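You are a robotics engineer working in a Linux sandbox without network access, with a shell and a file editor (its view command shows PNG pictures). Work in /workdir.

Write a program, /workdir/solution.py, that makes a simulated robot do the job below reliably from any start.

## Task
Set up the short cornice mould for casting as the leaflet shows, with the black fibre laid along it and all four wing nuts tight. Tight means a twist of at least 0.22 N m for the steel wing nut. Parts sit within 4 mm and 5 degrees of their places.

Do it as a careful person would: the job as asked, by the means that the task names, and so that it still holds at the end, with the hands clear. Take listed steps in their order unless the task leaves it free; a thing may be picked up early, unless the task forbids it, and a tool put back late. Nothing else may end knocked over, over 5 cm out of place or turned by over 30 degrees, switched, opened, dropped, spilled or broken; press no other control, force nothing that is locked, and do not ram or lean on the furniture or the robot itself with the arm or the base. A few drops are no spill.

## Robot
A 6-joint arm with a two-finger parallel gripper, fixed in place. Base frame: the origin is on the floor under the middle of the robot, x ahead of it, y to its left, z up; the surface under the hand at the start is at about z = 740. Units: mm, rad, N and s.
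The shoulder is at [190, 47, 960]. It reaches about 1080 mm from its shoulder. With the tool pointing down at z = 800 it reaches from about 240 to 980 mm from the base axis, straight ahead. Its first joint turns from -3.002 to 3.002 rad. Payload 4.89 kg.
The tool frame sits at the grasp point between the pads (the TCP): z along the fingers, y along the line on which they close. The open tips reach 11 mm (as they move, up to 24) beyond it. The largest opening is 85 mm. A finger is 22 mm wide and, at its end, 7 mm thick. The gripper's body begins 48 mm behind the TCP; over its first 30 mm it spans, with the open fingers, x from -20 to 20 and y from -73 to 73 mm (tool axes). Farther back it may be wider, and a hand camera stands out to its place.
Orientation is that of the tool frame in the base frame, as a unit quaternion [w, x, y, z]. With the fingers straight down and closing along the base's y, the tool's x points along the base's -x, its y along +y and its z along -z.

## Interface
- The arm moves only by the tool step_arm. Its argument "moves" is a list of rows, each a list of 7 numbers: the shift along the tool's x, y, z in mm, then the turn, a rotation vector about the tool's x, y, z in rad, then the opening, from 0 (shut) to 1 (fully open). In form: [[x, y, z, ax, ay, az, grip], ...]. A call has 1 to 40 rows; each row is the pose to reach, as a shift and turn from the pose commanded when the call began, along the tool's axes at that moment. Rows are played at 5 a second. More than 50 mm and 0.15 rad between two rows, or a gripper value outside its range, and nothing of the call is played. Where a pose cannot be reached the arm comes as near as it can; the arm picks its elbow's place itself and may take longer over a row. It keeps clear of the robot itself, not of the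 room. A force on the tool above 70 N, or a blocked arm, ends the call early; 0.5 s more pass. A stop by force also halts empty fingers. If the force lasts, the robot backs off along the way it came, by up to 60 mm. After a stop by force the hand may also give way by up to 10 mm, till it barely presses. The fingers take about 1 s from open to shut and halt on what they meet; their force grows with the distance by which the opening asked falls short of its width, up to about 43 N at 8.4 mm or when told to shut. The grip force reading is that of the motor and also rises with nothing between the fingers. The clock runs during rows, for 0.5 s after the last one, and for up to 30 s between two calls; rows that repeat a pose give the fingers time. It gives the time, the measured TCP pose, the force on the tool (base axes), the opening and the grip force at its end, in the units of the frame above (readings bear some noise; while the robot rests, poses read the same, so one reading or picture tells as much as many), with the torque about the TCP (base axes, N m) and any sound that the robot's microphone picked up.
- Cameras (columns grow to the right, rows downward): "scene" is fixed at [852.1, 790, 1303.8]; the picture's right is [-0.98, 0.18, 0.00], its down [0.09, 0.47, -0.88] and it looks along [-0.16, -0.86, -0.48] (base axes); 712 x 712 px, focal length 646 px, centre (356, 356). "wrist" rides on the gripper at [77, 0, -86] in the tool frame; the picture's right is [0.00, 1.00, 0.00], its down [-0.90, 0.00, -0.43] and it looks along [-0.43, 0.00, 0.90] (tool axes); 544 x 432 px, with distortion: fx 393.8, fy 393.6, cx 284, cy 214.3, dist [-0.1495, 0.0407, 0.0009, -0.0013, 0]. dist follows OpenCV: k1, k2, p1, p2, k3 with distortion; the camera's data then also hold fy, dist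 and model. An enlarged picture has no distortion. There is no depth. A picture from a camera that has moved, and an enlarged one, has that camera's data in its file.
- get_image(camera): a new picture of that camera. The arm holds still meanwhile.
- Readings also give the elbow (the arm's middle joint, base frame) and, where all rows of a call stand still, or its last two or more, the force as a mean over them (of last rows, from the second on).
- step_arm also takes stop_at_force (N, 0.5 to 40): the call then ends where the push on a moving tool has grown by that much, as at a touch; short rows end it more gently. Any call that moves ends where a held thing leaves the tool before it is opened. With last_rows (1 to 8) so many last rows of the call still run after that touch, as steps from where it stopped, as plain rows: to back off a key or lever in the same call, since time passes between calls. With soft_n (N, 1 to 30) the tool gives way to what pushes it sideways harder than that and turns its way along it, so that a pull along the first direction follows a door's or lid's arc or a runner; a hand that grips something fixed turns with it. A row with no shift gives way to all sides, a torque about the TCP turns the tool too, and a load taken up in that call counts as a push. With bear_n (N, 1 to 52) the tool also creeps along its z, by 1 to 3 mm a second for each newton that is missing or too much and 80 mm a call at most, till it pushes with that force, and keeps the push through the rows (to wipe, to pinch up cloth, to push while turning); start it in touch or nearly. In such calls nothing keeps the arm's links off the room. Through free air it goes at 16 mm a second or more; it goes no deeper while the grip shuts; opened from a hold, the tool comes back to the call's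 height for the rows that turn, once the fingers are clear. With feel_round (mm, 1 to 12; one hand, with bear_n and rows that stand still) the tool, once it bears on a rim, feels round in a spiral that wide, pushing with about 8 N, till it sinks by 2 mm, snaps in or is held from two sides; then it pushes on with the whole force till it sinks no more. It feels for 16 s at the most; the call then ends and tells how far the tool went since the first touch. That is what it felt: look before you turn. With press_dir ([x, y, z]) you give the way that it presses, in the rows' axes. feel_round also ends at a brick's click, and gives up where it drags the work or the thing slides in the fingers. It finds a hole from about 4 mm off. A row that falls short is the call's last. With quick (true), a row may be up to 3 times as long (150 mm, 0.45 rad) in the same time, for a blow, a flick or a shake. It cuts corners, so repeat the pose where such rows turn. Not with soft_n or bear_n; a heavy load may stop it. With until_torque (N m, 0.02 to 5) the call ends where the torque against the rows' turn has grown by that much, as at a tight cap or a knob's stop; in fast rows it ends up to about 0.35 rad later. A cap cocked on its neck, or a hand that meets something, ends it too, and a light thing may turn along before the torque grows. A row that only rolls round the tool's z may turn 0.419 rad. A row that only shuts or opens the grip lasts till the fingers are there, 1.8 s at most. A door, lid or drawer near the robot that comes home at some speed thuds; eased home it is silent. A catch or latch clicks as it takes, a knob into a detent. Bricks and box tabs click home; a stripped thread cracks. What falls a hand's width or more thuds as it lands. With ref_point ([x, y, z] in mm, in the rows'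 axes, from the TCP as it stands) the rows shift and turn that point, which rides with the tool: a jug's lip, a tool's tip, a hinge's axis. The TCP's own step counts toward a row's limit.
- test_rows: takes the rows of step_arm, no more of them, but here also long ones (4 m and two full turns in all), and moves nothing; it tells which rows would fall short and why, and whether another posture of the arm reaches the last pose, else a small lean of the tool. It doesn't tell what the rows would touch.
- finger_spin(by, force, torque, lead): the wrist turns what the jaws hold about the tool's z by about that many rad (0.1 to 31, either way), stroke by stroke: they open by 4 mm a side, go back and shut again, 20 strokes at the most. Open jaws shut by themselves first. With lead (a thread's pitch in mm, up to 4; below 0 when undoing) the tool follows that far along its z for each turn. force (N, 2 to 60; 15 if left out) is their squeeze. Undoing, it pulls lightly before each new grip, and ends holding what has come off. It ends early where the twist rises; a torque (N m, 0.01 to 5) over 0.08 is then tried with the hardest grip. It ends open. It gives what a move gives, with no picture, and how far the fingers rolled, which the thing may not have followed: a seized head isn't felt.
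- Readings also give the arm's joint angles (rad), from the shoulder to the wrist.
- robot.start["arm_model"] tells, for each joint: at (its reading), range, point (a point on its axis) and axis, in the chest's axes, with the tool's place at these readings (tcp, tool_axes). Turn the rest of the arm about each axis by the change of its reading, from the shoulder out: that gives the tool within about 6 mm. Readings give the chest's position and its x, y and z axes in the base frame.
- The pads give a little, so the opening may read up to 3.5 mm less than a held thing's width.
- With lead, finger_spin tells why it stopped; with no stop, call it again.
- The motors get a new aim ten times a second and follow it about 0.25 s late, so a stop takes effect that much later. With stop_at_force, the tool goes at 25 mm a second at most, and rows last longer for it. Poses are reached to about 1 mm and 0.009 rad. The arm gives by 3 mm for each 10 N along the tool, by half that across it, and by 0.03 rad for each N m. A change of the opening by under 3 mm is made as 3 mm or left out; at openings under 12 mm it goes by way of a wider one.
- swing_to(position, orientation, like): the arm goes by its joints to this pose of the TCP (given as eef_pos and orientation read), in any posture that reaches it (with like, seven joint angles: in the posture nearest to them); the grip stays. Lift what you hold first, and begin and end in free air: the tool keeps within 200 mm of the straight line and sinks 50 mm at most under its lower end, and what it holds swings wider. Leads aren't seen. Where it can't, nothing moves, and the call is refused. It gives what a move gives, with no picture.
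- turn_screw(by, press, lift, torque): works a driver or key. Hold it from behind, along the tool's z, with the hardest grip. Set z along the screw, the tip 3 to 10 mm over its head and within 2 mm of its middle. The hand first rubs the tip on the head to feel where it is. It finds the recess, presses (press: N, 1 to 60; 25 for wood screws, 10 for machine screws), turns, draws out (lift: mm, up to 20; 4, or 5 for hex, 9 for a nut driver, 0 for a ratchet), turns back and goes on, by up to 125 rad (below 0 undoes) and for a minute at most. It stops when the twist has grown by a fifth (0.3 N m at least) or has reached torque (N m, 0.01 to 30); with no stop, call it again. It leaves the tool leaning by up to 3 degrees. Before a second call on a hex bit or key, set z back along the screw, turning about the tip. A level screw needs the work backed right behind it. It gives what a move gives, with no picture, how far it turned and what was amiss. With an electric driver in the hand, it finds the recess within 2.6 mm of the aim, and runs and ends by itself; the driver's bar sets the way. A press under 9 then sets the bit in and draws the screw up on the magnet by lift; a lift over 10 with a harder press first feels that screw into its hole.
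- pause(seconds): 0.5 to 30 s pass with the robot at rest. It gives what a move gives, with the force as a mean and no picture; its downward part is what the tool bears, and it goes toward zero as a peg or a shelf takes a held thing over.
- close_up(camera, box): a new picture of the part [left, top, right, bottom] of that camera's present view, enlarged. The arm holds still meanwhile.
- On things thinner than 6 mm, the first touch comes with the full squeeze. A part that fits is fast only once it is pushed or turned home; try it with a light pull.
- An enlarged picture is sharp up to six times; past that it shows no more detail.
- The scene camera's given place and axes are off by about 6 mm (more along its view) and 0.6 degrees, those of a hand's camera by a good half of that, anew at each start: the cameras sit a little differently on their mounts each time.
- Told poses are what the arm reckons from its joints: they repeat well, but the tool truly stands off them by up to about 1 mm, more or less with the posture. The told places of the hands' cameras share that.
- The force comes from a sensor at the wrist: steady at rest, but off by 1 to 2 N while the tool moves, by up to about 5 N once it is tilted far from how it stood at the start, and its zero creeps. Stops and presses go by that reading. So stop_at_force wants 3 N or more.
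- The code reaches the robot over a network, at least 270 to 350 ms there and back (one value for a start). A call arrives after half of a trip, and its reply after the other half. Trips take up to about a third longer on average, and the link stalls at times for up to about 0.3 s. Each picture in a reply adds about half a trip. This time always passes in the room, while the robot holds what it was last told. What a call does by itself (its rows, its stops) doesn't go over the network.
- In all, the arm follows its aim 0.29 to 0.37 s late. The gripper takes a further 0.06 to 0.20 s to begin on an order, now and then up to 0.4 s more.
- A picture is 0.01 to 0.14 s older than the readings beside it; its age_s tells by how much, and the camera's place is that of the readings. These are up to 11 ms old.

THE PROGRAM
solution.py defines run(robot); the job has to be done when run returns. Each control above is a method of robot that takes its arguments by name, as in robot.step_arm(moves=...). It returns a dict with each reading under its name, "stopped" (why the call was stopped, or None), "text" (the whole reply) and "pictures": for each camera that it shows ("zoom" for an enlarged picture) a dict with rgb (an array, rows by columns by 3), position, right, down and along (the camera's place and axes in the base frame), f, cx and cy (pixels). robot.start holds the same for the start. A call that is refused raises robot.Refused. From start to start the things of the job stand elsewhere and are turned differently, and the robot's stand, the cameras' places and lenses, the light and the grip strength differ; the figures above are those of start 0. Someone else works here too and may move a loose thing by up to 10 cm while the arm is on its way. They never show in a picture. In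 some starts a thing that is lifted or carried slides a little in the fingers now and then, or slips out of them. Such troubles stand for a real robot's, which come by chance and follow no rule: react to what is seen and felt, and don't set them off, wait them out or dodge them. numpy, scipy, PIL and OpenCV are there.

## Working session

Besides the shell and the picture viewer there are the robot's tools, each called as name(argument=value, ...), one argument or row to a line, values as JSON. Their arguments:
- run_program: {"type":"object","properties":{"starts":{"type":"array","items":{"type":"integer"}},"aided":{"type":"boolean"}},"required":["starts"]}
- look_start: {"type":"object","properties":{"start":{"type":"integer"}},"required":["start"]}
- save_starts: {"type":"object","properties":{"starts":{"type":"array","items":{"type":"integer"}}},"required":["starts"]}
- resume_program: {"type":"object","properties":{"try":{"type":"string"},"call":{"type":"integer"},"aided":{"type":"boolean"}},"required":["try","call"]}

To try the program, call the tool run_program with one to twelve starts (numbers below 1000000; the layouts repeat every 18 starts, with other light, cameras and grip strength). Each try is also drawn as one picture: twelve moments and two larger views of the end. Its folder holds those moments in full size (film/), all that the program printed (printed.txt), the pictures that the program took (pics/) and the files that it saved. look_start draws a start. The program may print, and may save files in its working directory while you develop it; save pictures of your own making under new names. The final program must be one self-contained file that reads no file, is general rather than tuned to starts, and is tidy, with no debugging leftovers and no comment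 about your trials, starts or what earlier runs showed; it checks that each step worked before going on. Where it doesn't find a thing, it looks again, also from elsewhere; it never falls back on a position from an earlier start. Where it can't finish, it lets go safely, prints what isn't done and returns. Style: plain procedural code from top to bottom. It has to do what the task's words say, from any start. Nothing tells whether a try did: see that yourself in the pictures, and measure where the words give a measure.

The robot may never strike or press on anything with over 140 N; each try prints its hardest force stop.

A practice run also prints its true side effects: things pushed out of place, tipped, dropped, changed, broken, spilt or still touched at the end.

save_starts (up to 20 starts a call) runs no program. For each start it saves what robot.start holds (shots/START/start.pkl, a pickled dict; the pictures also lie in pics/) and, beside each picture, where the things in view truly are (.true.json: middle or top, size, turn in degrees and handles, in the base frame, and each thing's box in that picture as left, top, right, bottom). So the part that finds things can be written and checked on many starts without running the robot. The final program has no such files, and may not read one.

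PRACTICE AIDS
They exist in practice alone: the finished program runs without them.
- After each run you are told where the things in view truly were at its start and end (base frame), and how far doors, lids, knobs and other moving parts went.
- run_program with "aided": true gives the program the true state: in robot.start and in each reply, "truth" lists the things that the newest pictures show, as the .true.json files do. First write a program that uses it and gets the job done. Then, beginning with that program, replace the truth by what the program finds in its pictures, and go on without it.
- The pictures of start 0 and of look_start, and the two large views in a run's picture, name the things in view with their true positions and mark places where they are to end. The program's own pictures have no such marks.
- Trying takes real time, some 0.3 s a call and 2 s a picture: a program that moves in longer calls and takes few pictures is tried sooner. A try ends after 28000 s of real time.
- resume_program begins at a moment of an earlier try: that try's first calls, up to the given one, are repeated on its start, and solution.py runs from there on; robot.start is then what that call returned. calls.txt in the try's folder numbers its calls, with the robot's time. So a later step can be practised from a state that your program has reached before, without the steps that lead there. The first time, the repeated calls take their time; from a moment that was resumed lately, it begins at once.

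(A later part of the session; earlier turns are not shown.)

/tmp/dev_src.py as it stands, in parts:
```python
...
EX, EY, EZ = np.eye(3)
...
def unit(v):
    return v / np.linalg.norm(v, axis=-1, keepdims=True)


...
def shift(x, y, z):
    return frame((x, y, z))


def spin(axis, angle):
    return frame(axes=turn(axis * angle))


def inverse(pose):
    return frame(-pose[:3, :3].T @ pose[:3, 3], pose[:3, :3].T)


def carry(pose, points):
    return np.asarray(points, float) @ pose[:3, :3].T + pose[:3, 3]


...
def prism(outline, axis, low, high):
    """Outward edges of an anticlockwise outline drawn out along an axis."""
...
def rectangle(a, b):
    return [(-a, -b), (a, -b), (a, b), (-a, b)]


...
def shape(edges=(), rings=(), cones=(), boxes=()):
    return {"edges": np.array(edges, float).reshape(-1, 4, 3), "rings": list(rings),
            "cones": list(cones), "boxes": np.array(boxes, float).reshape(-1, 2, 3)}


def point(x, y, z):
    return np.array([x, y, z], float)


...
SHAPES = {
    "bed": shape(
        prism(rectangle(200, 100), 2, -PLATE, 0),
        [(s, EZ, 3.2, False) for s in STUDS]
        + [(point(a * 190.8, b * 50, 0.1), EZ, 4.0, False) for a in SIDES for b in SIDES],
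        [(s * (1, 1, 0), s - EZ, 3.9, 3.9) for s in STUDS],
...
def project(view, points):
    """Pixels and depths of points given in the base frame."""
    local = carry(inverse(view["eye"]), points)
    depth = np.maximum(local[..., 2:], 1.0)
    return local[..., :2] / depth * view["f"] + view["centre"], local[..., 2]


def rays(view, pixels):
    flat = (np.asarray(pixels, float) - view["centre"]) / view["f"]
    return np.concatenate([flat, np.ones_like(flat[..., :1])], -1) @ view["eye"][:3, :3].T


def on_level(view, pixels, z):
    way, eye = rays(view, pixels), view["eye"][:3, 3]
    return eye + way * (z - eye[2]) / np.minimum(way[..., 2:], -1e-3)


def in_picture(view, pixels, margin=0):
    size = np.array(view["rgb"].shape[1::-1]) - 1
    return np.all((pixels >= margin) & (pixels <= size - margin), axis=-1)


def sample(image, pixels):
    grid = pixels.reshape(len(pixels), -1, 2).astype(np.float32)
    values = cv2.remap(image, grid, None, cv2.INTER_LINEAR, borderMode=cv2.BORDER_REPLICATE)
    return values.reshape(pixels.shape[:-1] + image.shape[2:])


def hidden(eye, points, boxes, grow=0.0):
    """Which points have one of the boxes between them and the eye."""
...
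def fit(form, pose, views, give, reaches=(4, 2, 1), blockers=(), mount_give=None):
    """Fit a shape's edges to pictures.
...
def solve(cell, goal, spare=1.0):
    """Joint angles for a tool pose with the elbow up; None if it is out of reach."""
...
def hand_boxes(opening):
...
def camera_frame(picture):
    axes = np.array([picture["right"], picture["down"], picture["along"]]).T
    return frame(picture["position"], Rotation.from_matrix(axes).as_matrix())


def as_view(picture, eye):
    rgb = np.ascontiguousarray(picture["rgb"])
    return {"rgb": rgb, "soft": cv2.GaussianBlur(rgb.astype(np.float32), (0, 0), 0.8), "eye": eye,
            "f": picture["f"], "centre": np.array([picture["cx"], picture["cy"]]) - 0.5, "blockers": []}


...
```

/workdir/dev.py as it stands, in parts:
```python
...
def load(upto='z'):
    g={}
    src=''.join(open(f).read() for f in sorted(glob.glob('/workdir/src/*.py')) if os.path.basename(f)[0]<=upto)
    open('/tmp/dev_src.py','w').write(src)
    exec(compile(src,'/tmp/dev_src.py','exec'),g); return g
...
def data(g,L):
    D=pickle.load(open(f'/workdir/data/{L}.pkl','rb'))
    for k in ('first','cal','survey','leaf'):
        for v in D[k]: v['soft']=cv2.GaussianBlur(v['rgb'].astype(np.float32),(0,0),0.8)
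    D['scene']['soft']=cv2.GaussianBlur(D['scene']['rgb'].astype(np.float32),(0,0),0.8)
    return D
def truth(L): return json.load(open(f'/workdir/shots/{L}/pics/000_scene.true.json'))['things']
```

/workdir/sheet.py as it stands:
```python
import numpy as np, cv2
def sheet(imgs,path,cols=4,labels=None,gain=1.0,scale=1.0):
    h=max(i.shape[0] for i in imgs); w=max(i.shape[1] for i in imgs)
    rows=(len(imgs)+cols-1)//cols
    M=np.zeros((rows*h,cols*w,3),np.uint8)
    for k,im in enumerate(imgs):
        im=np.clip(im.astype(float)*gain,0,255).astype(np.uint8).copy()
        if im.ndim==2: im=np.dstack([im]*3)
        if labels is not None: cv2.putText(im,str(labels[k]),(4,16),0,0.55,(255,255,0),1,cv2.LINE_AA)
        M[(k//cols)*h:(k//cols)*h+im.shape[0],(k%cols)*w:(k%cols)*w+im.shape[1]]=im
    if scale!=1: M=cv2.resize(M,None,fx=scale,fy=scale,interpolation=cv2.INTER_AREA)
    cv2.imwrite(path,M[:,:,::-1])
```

View /workdir/v/a.png

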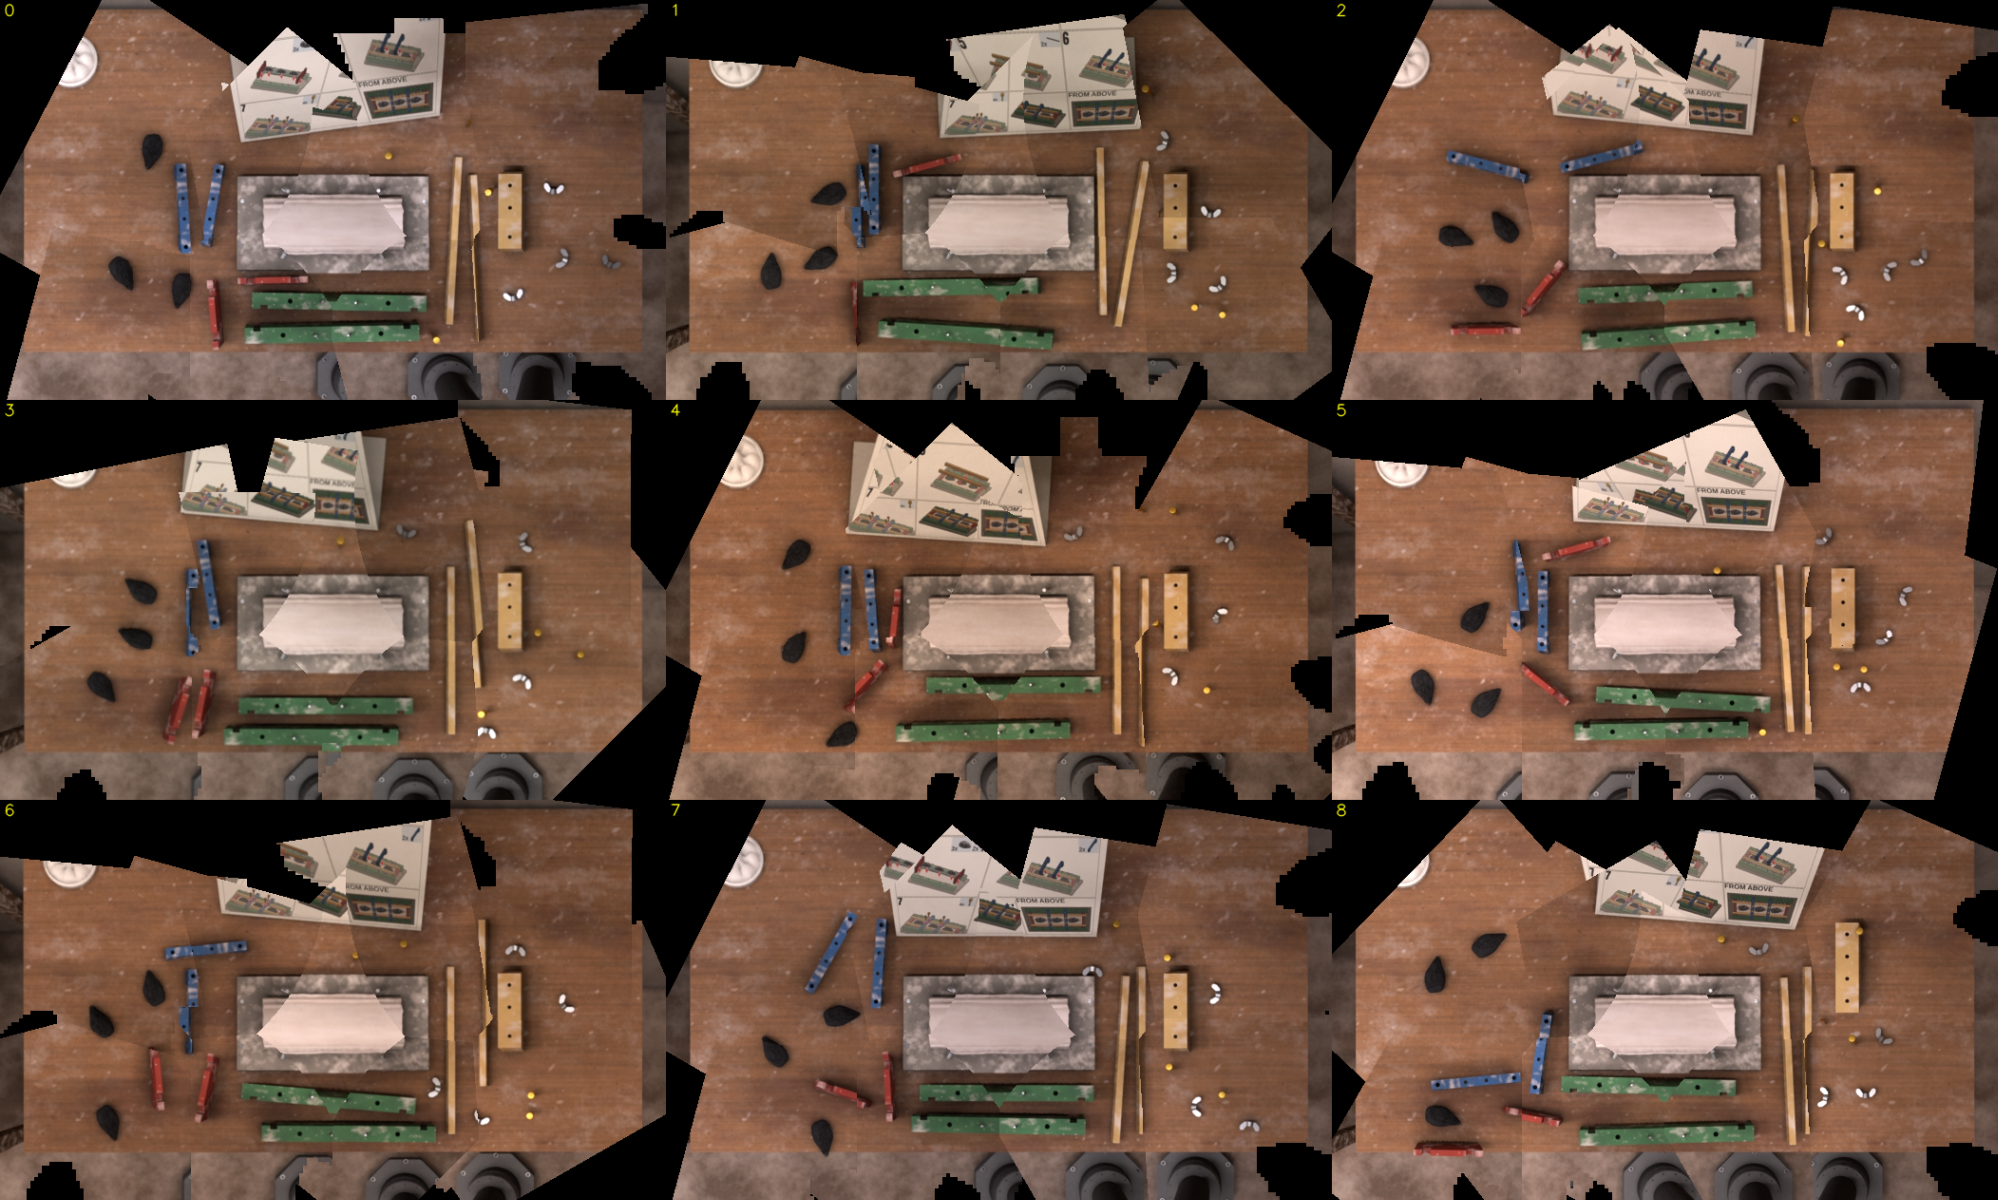

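View /workdir/v/b.png

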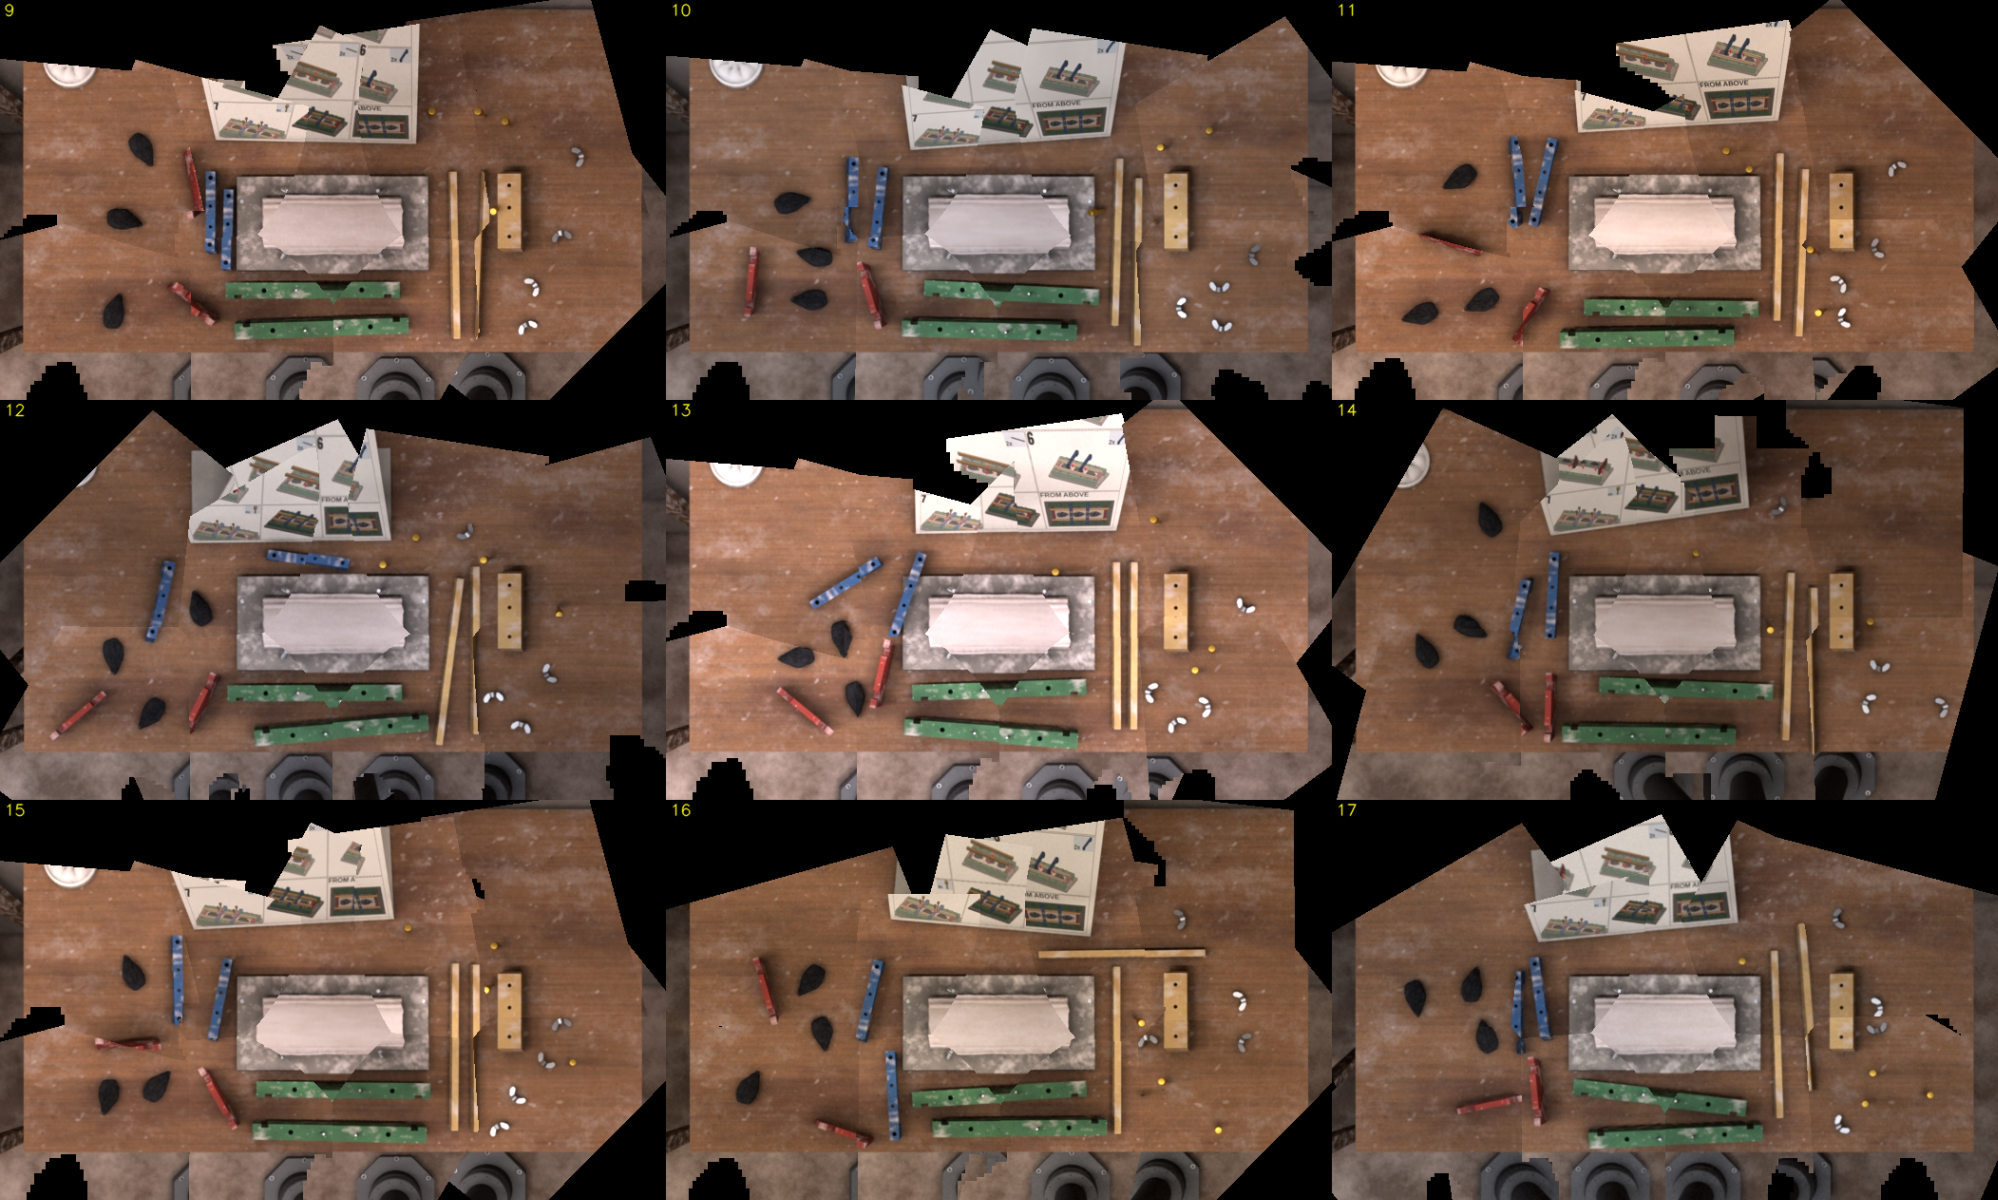

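```bash
cd /workdir && cat > t6.py <<'E'
from dev import *
g=load(); globals().update(g)
np.set_printoptions(suppress=True,precision=2,linewidth=200)
import matplotlib
E
python3 t6.py; cat >> dev.py <<'E'
KIND={'green side rule':'rule','red end stop':'stop','pine lath':'lath','blue bridge':'bridge','fibre wad':'wad','brass pin':'pin','steel wing nut':'nut'}
def true_poses(g,things):
    out=[]
    for t in things:
        k=KIND.get(t['name'])
        if k is None: continue
        yaw=np.radians(t['yaw'])+(np.pi/2 if k in('stop','bridge') else 0)
        out.append((k,g['frame']([t['centre'][0],t['centre'][1],t['foot_top_z'][0]],g['turn'](g['EZ']*yaw)),t))
    return out
E
cat > t6.py <<'E'
from dev import *
g=load(); globals().update(g)
np.set_printoptions(suppress=True,precision=2,linewidth=200)
rng=np.random.default_rng(0)
S={}
for L in range(18):
    D=data(g,L); bed=D['bed']
    T=true_poses(g,truth(L))
    def px(P,v):
        u,d=project(v,P); ok=in_picture(v,u,3)&(d>50)
        back=inverse(v['tool']); ok&=~hidden(carry(back,v['eye'][:3,3]),carry(back,P),hand_boxes(85)[5:],3)
        return np.log(sample(v['soft'],u[ok])+4) if ok.any() else np.zeros((0,3))
    tab=carry(bed,np.c_[rng.uniform(-600,600,3000),rng.uniform(-260,160,3000),np.full(3000,-18)])
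    b=carry(inverse(bed),tab); tab=tab[(abs(b[:,0])>230)|(abs(b[:,1])>130)]
    for k,p,t in T:
        b=carry(inverse(p),tab); bx=SHAPES[k]['boxes']; tab=tab[(abs(b[:,0])>abs(bx[...,0]).max()+30)|(abs(b[:,1])>abs(bx[...,1]).max()+30)]
    meds=[np.median(px(tab,v),0) for v in D['survey']]
    core=np.vstack([px(carry(bed,np.c_[rng.uniform(-100,100,100),rng.uniform(-20,20,100),np.full(100,30)]),v) for v in D['survey']])
    M=np.array(meds); c=np.median(core,0)
    print(L,'table',np.exp(np.median(M,0))-4,'G range',np.exp(M[:,1]).min().round(),np.exp(M[:,1]).max().round(),'rg',(M[:,0]-M[:,1]).min().round(2),(M[:,0]-M[:,1]).max().round(2),'bg',(M[:,2]-M[:,1]).min().round(2),(M[:,2]-M[:,1]).max().round(2),'core',np.exp(c)-4, c-np.median(M,0))
    ref=np.median(M-M[:,1:2],0)
    for v,m in zip(D['survey'],meds):
        m=ref+m[1]
        S.setdefault('table',[]).append(px(tab,v)-m)
        for k,p,t in T:
            if t['tilt'] not in(0,90): continue
            if k=='nut':
                continue
            a,b,h={'rule':(170,8,42),'stop':(60,3,30),'lath':(170,3,15),'bridge':(80,5,25),'wad':(18,8,12),'pin':(3,3,41)}[k]
            P=carry(p,np.c_[rng.uniform(-a,a,60),rng.uniform(-b,b,60),np.full(60,h)])
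            S.setdefault(k,[]).append(px(P,v)-m)
S={k:np.vstack(v) for k,v in S.items()}
pickle.dump(S,open('/tmp/col.pkl','wb'))
cols={'table':(150,90,50),'rule':(0,200,0),'stop':(255,0,0),'lath':(255,220,150),'bridge':(60,60,255),'wad':(200,200,200),'pin':(255,255,0)}
ims=[]
for ax in (0,1):
    im=np.zeros((800,900,3),np.uint8)
    for k,X in S.items():
        X=X[rng.permutation(len(X))[:6000]]
        u=(X[:,0]-X[:,1]) if ax==0 else X[:,1]; w=X[:,2]-X[:,1]
        i=np.clip((u*300+480).astype(int),0,899); j=np.clip((300-w*250).astype(int),0,799); im[j,i]=cols[k]
    for t in np.arange(-1.5,1.6,.5):
        cv2.putText(im,str(t),(int(t*300+480),790),0,.4,(255,255,255)); cv2.putText(im,str(t),(0,int(300-t*250)),0,.4,(255,255,255))
        im[::8,np.clip(int(t*300+480),0,899)]=120; im[np.clip(int(300-t*250),0,799),::8]=120
    ims.append(im)
sheet(ims,'v/a.png',cols=2,labels=['r-g vs b-g','g vs b-g'])
E
python3 t6.py
```

```text
0 table [121.51  87.16  68.14] G range 74.0 96.0 rg 0.31 0.34 bg -0.25 -0.22 core [199.06 179.4  178.15] [0.48 0.7  0.93]
1 table [104.88  72.59  51.71] G range 65.0 86.0 rg 0.34 0.35 bg -0.33 -0.28 core [176.82 156.71 145.33] [0.51 0.74 0.99]
2 table [113.82  75.84  55.76] G range 71.0 86.0 rg 0.36 0.4 bg -0.34 -0.28 core [192.33 164.64 154.9 ] [0.51 0.75 0.98]
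3 table [109.63  77.47  56.1 ] G range 66.0 87.0 rg 0.32 0.35 bg -0.31 -0.29 core [173.91 155.68 146.94] [0.45 0.67 0.92]
4 table [115.9   76.35  52.64] G range 74.0 86.0 rg 0.39 0.42 bg -0.36 -0.33 core [205.86 173.1  155.04] [0.56 0.79 1.03]
5 table [128.77  86.17  63.33] G range 81.0 107.0 rg 0.37 0.39 bg -0.3 -0.28 core [204.34 174.51 166.32] [0.45 0.68 0.93]
6 table [105.66  70.63  49.68] G range 72.0 80.0 rg 0.37 0.4 bg -0.34 -0.3 core [172.9  148.28 137.48] [0.48 0.71 0.97]
7 table [107.72  74.49  55.47] G range 74.0 86.0 rg 0.34 0.37 bg -0.29 -0.25 core [181.85 159.7  156.54] [0.51 0.74 0.99]
8 table [115.98  79.12  58.57] G range 75.0 97.0 rg 0.36 0.38 bg -0.29 -0.27 core [204.15 178.41 172.08] [0.55 0.79 1.03]
9 table [119.25  81.67  61.08] G range 75.0 92.0 rg 0.34 0.37 bg -0.29 -0.27 core [194.63 170.64 164.89] [0.48 0.71 0.95]
10 table [102.99  76.68  60.68] G range 78.0 86.0 rg 0.27 0.3 bg -0.23 -0.2 core [185.44 172.96 175.04] [0.57 0.79 1.02]
11 table [118.67  80.4   58.09] G range 73.0 95.0 rg 0.36 0.38 bg -0.31 -0.29 core [200.94 173.95 162.33] [0.51 0.75 0.99]
12 table [102.13  75.69  59.63] G range 69.0 88.0 rg 0.28 0.31 bg -0.23 -0.22 core [188.59 173.97 176.07] [0.6  0.8  1.04]
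13 table [140.43  99.67  79.35] G range 95.0 110.0 rg 0.33 0.34 bg -0.24 -0.2 core [243.93 217.89 217.44] [0.54 0.76 0.98]
14 table [100.55  70.32  52.24] G range 63.0 78.0 rg 0.32 0.35 bg -0.3 -0.26 core [165.19 148.88 143.02] [0.48 0.72 0.96]
15 table [118.34  81.85  61.13] G range 78.0 90.0 rg 0.34 0.36 bg -0.31 -0.26 core [193.57 170.   162.84] [0.48 0.71 0.94]
16 table [112.11  77.84  55.78] G range 77.0 90.0 rg 0.34 0.36 bg -0.34 -0.29 core [186.2  165.13 152.72] [0.49 0.73 0.96]
17 table [100.24  73.55  57.18] G range 70.0 86.0 rg 0.28 0.31 bg -0.28 -0.23 core [183.74 170.11 168.74] [0.59 0.81 1.04]Traceback (most recent call last):
  File "/workdir/t6.py", line 4, in <module>
    import matplotlib
ModuleNotFoundError: No module named 'matplotlib'
```

View /workdir/v/a.png

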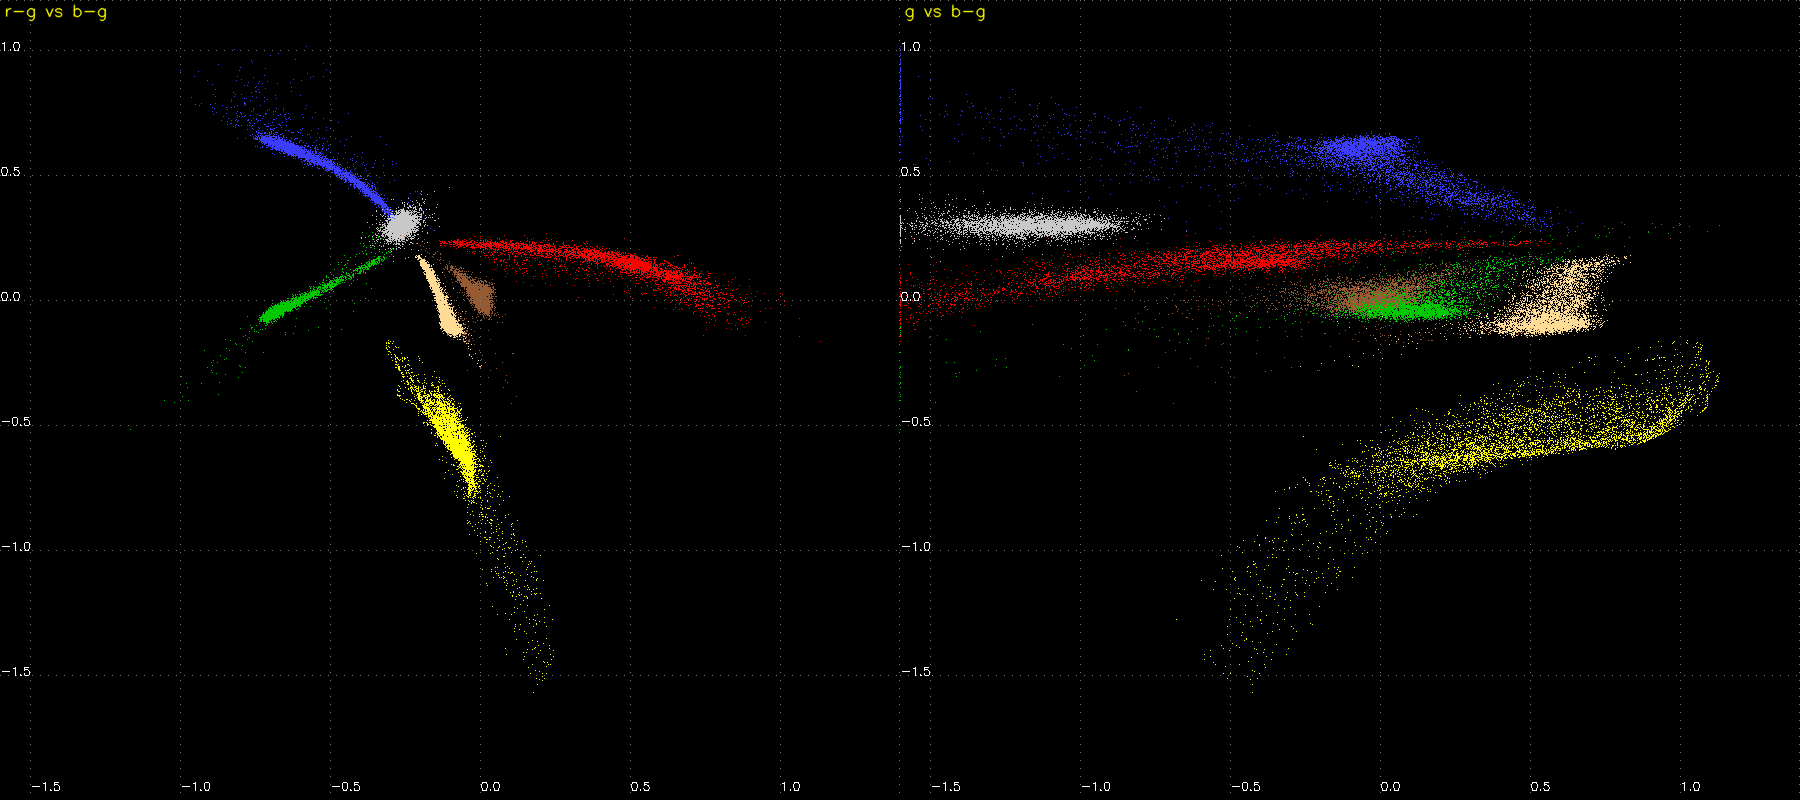

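```bash
cd /workdir && cat > t7.py <<'E'
from dev import *
g=load(); globals().update(g)
np.set_printoptions(suppress=True,precision=2,linewidth=200)
D=data(g,0); bed=D['bed']
def tri(obs):
    A=np.zeros((3,3)); b=np.zeros(3)
    for v,u in obs:
        d=unit(rays(v,u)); M=np.eye(3)-np.outer(d,d); A+=M; b+=M@v['eye'][:3,3]
    return carry(inverse(bed),np.linalg.solve(A,b))
l0,l1=D['leaf']; sc=D['scene']
print('bot right',tri([(l0,(17.8,51)),(l1,(191,115.5))]))
print('bot left',tri([(l0,(361,95.5)),(l1,(514,75.5))]))
print('top left',tri([(l0,(367.8,336.7)),(sc,(69,234))]))
print('top right',tri([(l1,(181,354)),(sc,(232,176))]))
for z in (740,744): print(carry(inverse(bed),on_level(sc,[(57,374),(167,400)],z)))
print(D['scene']['eye'][:3,3])
E
python3 t7.py; python3 - <<'E'
import cv2,glob
ims=[cv2.imread(f'/workdir/shots/{L}/pics/000_scene.png') for L in (1,2,3,4,5,8)]
import numpy as np
cv2.imwrite('/workdir/v/a.png',np.vstack([np.hstack(ims[:3]),np.hstack(ims[3:])]))
E
```

```text
bot right [222.18 222.99  -3.81]
bot left [-196.52  172.68  -18.9 ]
top left [-229.12  344.18  235.22]
top right [182.93 373.64 277.06]
[[-256.19  423.03  -17.66]
 [-204.97  175.07  -17.66]]
[[-260.75  413.65  -13.66]
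 [-209.98  167.87  -13.66]]
[ 826.   833.3 1194.5]
```

View /workdir/v/a.png

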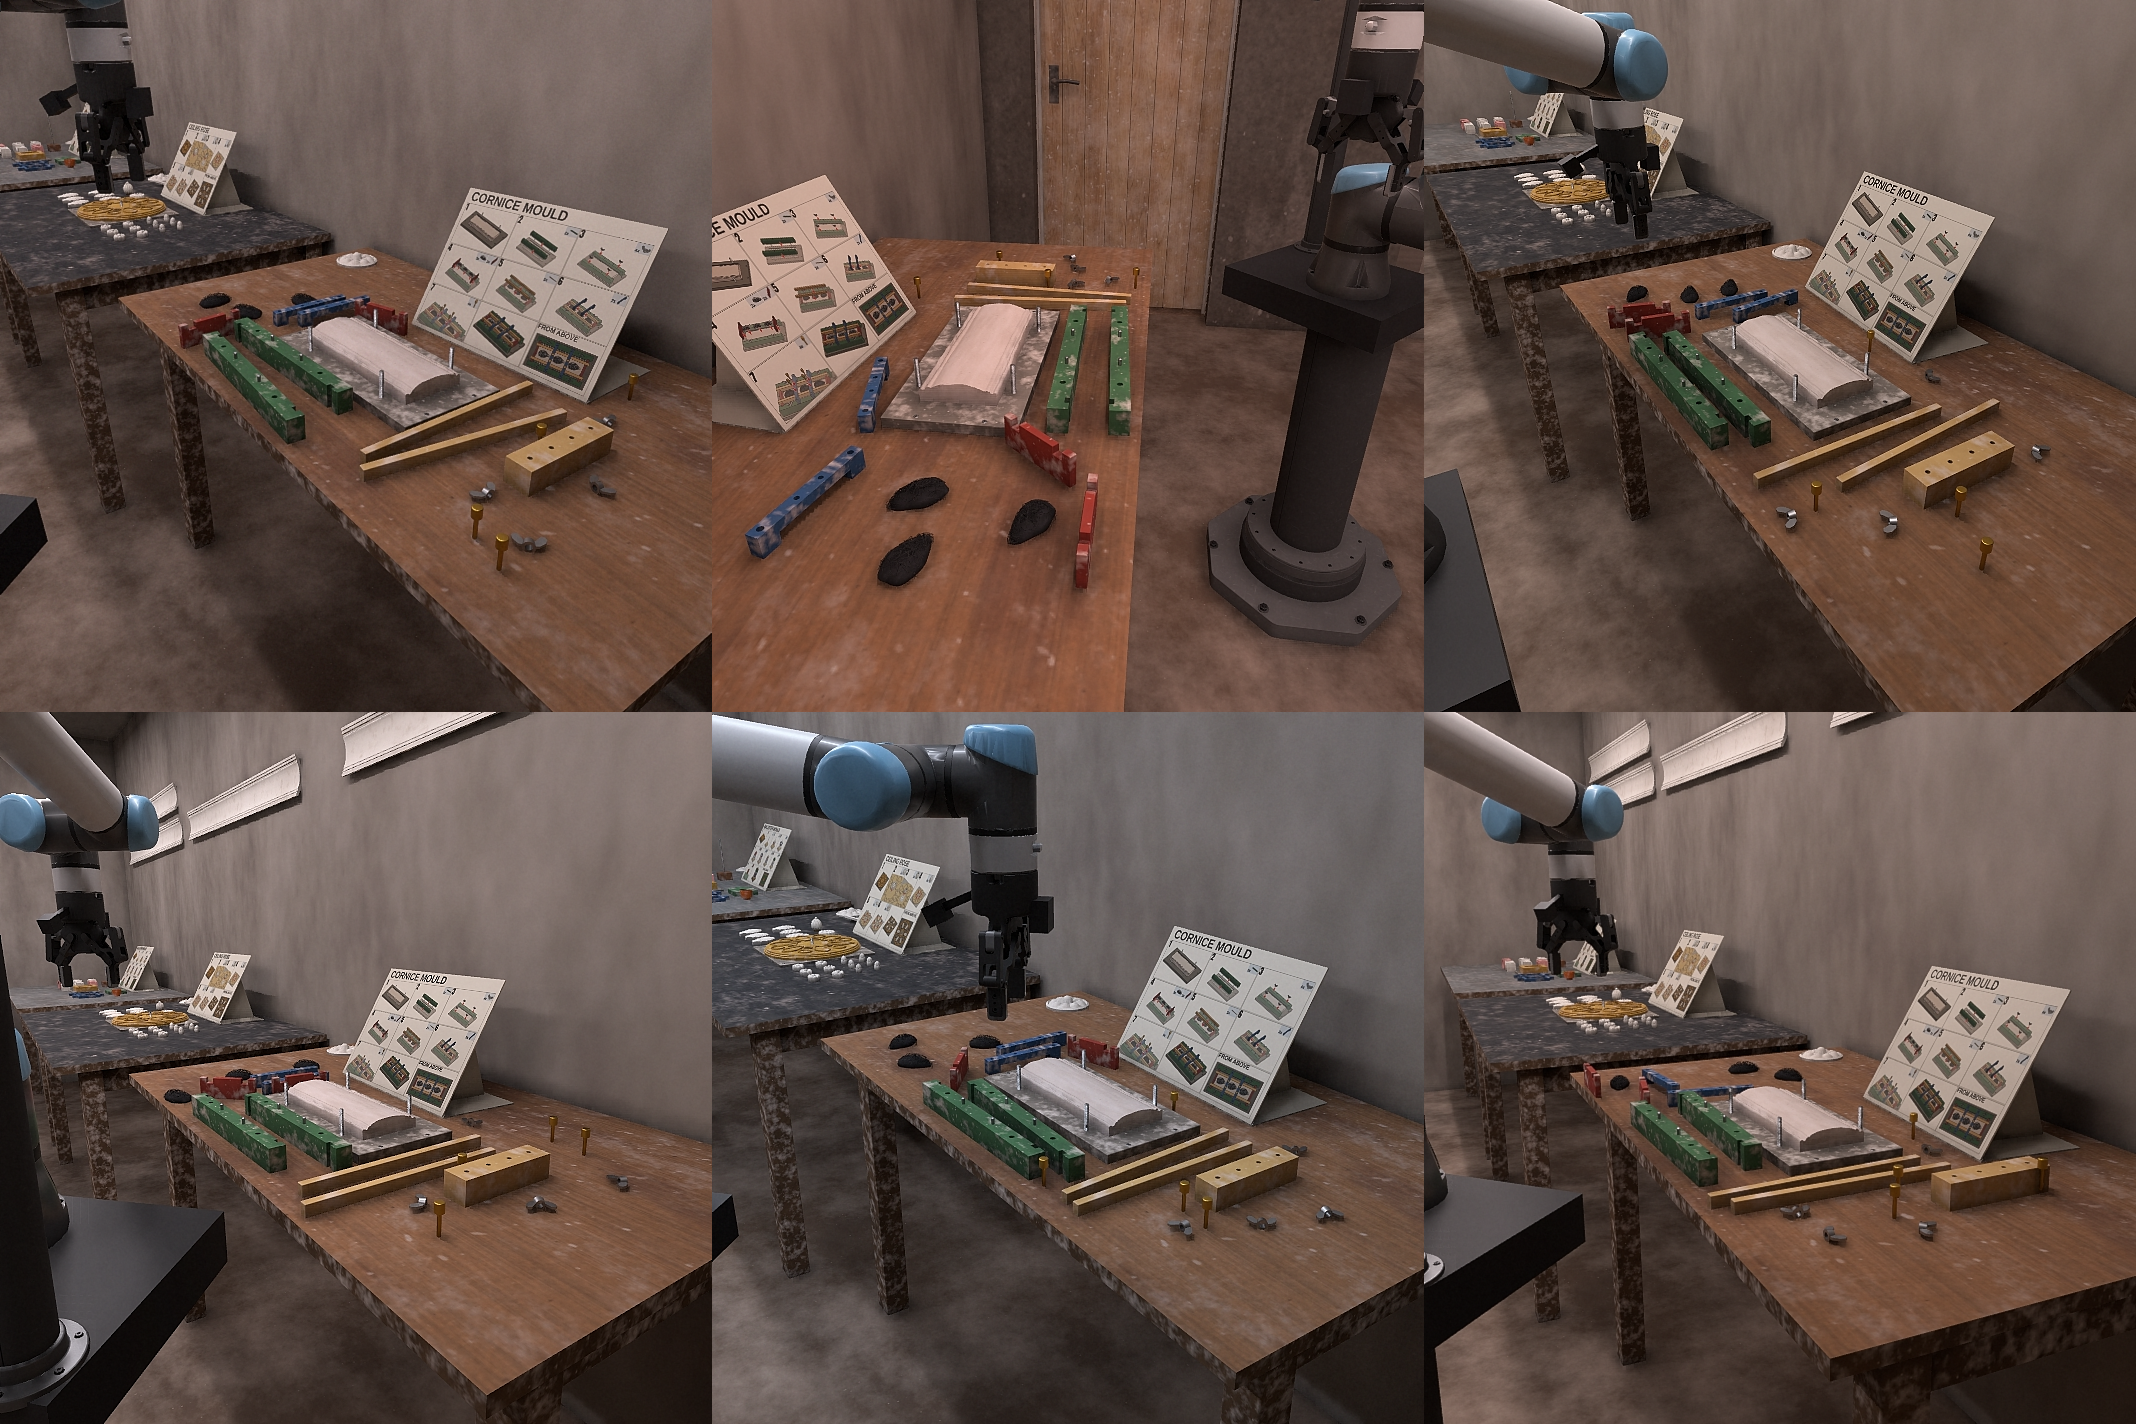

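```bash
cd /workdir && cat > t7.py <<'E'
from dev import *
g=load(); globals().update(g)
np.set_printoptions(suppress=True,precision=2,linewidth=200)
D=data(g,0); bed=D['bed']
def tri(obs):
    A=np.zeros((3,3)); b=np.zeros(3)
    for v,u in obs:
        d=unit(rays(v,u)); M=np.eye(3)-np.outer(d,d); A+=M; b+=M@v['eye'][:3,3]
    return carry(inverse(bed),np.linalg.solve(A,b))
l0,l1=D['leaf']; p=pickle.load(open('shots/0/start.pkl','rb'))['pictures']['scene']; sc=as_view(p,camera_frame(p))
print('bot right',tri([(l0,(17.8,51)),(l1,(191,115.5)),(sc,(300,310))]))
print('bot left',tri([(l0,(361,95.5)),(l1,(514,75.5)),(sc,(167,398))]))
print('top left',tri([(l0,(367.8,336.7)),(sc,(69,234))]))
print('top right',tri([(l1,(181,354)),(sc,(232,176))]))
for z in (740,744): print(carry(inverse(bed),on_level(sc,[(57,374),(167,400)],z)))
from scipy.optimize import minimize
def board(W,H,a):
    e=[]
    up=np.array([0,np.cos(a),np.sin(a)]); n=np.array([0,-np.sin(a),np.cos(a)])
    c=[point(-W/2,0,0),point(W/2,0,0),point(W/2,0,0)+H*up,point(-W/2,0,0)+H*up]
    for i in range(4): e.append((c[i],c[(i+1)%4],n,n))
    return shape(e)
p0=bed@shift(12,198,-14)@spin(EZ,0.118)
V=D['leaf']+D['survey']
for W in (416,420,424):
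  for H in (310,315,320,325):
    for a in (56,58,60,62):
        p,s,_=fit(board(W,H,np.radians(a)),p0,V,(10,10,5,0,0,.05),(14,8,4,2))
        if s>0.6: print(W,H,a,round(s,2),(inverse(bed)@p)[:3,3])
E
python3 t7.py
```

```text
bot right [238.28 239.16 -45.91]
bot left [-198.33  173.14  -24.86]
top left [-216.69  325.3   235.04]
top right [211.86 392.52 230.99]
[[-260.98  376.34  -17.66]
 [-209.56  155.28  -17.66]]
[[-264.53  369.46  -13.66]
 [-213.48  149.96  -13.66]]
416 310 56 0.86 [ 12.36 201.53 -27.23]
416 310 58 0.82 [ 20.54 202.61 -27.02]
416 310 60 0.92 [ 20.57 202.25 -26.  ]
416 310 62 0.87 [ 18.88 201.83 -24.87]
416 315 56 0.74 [ 11.53 204.28 -35.29]
416 315 58 0.74 [ 12.87 204.28 -34.88]
416 315 60 0.7 [ 20.34 204.67 -33.69]
416 315 62 0.84 [ 20.21 204.25 -32.28]
416 320 56 0.73 [ 12.27 200.9  -24.84]
416 320 58 0.74 [ 11.97 201.28 -26.25]
416 320 60 0.78 [ 20.46 201.76 -24.02]
416 320 62 0.73 [ 19.85 203.16 -28.71]
416 325 56 0.72 [ 20.03 198.91 -14.04]
416 325 58 0.74 [ 20.51 199.21 -14.89]
416 325 60 0.77 [ 15.78 195.76  -5.49]
416 325 62 0.75 [ 15.8  197.15  -9.96]
420 310 56 0.83 [ 13.93 201.86 -27.43]
420 310 58 0.82 [ 18.45 202.32 -27.02]
420 310 60 0.86 [ 19.13 202.19 -26.19]
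420 310 62 0.81 [ 14.81 201.04 -24.52]
420 315 56 0.76 [ 13.03 204.58 -35.42]
420 315 58 0.73 [ 14.42 204.43 -34.79]
420 315 60 0.71 [ 18.19 204.32 -33.58]
420 315 62 0.74 [ 17.97 204.05 -32.37]
420 320 56 0.71 [ 13.79 201.83 -27.18]
420 320 58 0.69 [ 13.54 202.39 -29.03]
420 320 60 0.74 [ 19.06 202.11 -25.88]
420 320 62 0.73 [ 15.11 199.51 -18.63]
420 325 56 0.67 [ 15.35 196.68  -8.54]
420 325 58 0.75 [ 15.36 196.84  -9.08]
420 325 60 0.84 [ 15.19 197.52 -11.52]
420 325 62 0.75 [ 14.98 198.9  -16.47]
424 310 56 0.85 [ 16.31 202.1  -27.3 ]
424 310 58 0.8 [ 16.13 202.   -26.99]
424 310 60 0.87 [ 16.42 201.82 -26.18]
424 310 62 0.89 [ 15.29 201.37 -24.9 ]
424 315 56 0.75 [ 15.52 204.81 -35.29]
424 315 58 0.7 [ 17.38 204.79 -34.79]
424 315 60 0.76 [ 19.26 204.81 -33.94]
424 315 62 0.84 [ 15.6  203.42 -32.05]
424 320 56 0.71 [ 16.34 201.69 -25.65]
424 320 58 0.67 [ 16.26 202.19 -27.32]
424 320 60 0.73 [ 16.34 201.55 -25.15]
424 320 62 0.75 [ 16.94 206.97 -40.57]
424 325 56 0.68 [ 15.74 197.98 -12.8 ]
424 325 58 0.73 [ 15.08 198.03 -13.31]
424 325 60 0.77 [ 15.08 199.18 -17.35]
424 325 62 0.75 [ 15.44 202.32 -28.05]
```

```bash
cd /workdir && python3 - <<'E'
exec(open('t7.py').read().split("p0=bed@")[0])
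p0=bed@shift(15,196,-13)@spin(EZ,0.118)
V=D['leaf']+D['survey']
R=[]
for W in (420,422,424,426):
  for H in (294,297,300,303):
    for a in (58,59,60,61,62):
        p,s,_=fit(board(W,H,np.radians(a)),p0,V,(10,10,3,0,0,.05),(10,6,3,2))
        R.append((round(s,2),W,H,a,(inverse(bed)@p)[:3,3]))
for r in sorted(R,key=lambda r:-r[0])[:10]: print(r)
# rack
R=[]
for a in (74,75,76,78,80):
  for b in (21,22,23,24,25):
    for h in (34,36,38,40,42):
        p,s,_=fit(shape(prism(rectangle(a,b),2,0,h)),bed@shift(368,22,-18)@spin(EZ,np.pi/2),D['survey'],(10,10,0,0,0,.05),(8,4,2,1))
        R.append((round(s,2),a,b,h,(inverse(bed)@p)[:3,3]))
for r in sorted(R,key=lambda r:-r[0])[:5]: print(r)
E
```

```text
bot right [238.28 239.16 -45.91]
bot left [-198.33  173.14  -24.86]
top left [-216.69  325.3   235.04]
top right [211.86 392.52 230.99]
[[-260.98  376.34  -17.66]
 [-209.56  155.28  -17.66]]
[[-264.53  369.46  -13.66]
 [-213.48  149.96  -13.66]]
(np.float64(1.0), 420, 300, 60, array([ 15.19, 197.52, -11.49]))
(np.float64(1.0), 422, 300, 59, array([ 15.44, 197.68, -11.96]))
(np.float64(1.0), 422, 300, 60, array([ 15.35, 197.96, -12.14]))
(np.float64(0.99), 420, 294, 60, array([ 14.51, 200.48,  -6.28]))
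(np.float64(0.98), 422, 294, 60, array([ 15.21, 202.44,  -7.49]))
(np.float64(0.97), 420, 297, 59, array([ 15.27, 196.58,  -7.81]))
(np.float64(0.97), 420, 303, 61, array([ 15.1 , 198.46, -15.08]))
(np.float64(0.97), 422, 303, 60, array([ 15.31, 198.59, -15.6 ]))
(np.float64(0.96), 422, 297, 59, array([ 15.32, 196.91,  -8.31]))
(np.float64(0.96), 422, 303, 61, array([ 15.27, 198.73, -15.46]))
(np.float64(0.46), 75, 21, 40, array([362.02,  14.84, -18.  ]))
(np.float64(0.46), 75, 22, 40, array([361.53,  15.14, -18.  ]))
(np.float64(0.46), 76, 25, 34, array([372.38,  17.55, -18.  ]))
(np.float64(0.45), 76, 21, 40, array([361.96,  15.4 , -18.  ]))
(np.float64(0.44), 74, 25, 34, array([372.43,  15.47, -18.  ]))
```

```bash
cd /workdir && python3 - <<'E'
from dev import *
g=load(); globals().update(g)
V=pickle.load(open('d0.pkl','rb'))
print(type(V),len(V),V[0].keys() if isinstance(V,list) else V.keys())
sheet([V[i]['rgb'] for i in list(range(116,125))+[0,1,2]],'v/a.png',cols=4,gain=1.6,scale=0.9,labels=list(range(116,125))+[0,1,2])
E
```

```text
<class 'list'> 158 dict_keys(['pic', 'p', 'R', 'box', 'tag', 'truth', 'q'])Traceback (most recent call last):
  File "<stdin>", line 5, in <module>
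KeyError: 'rgb'
```

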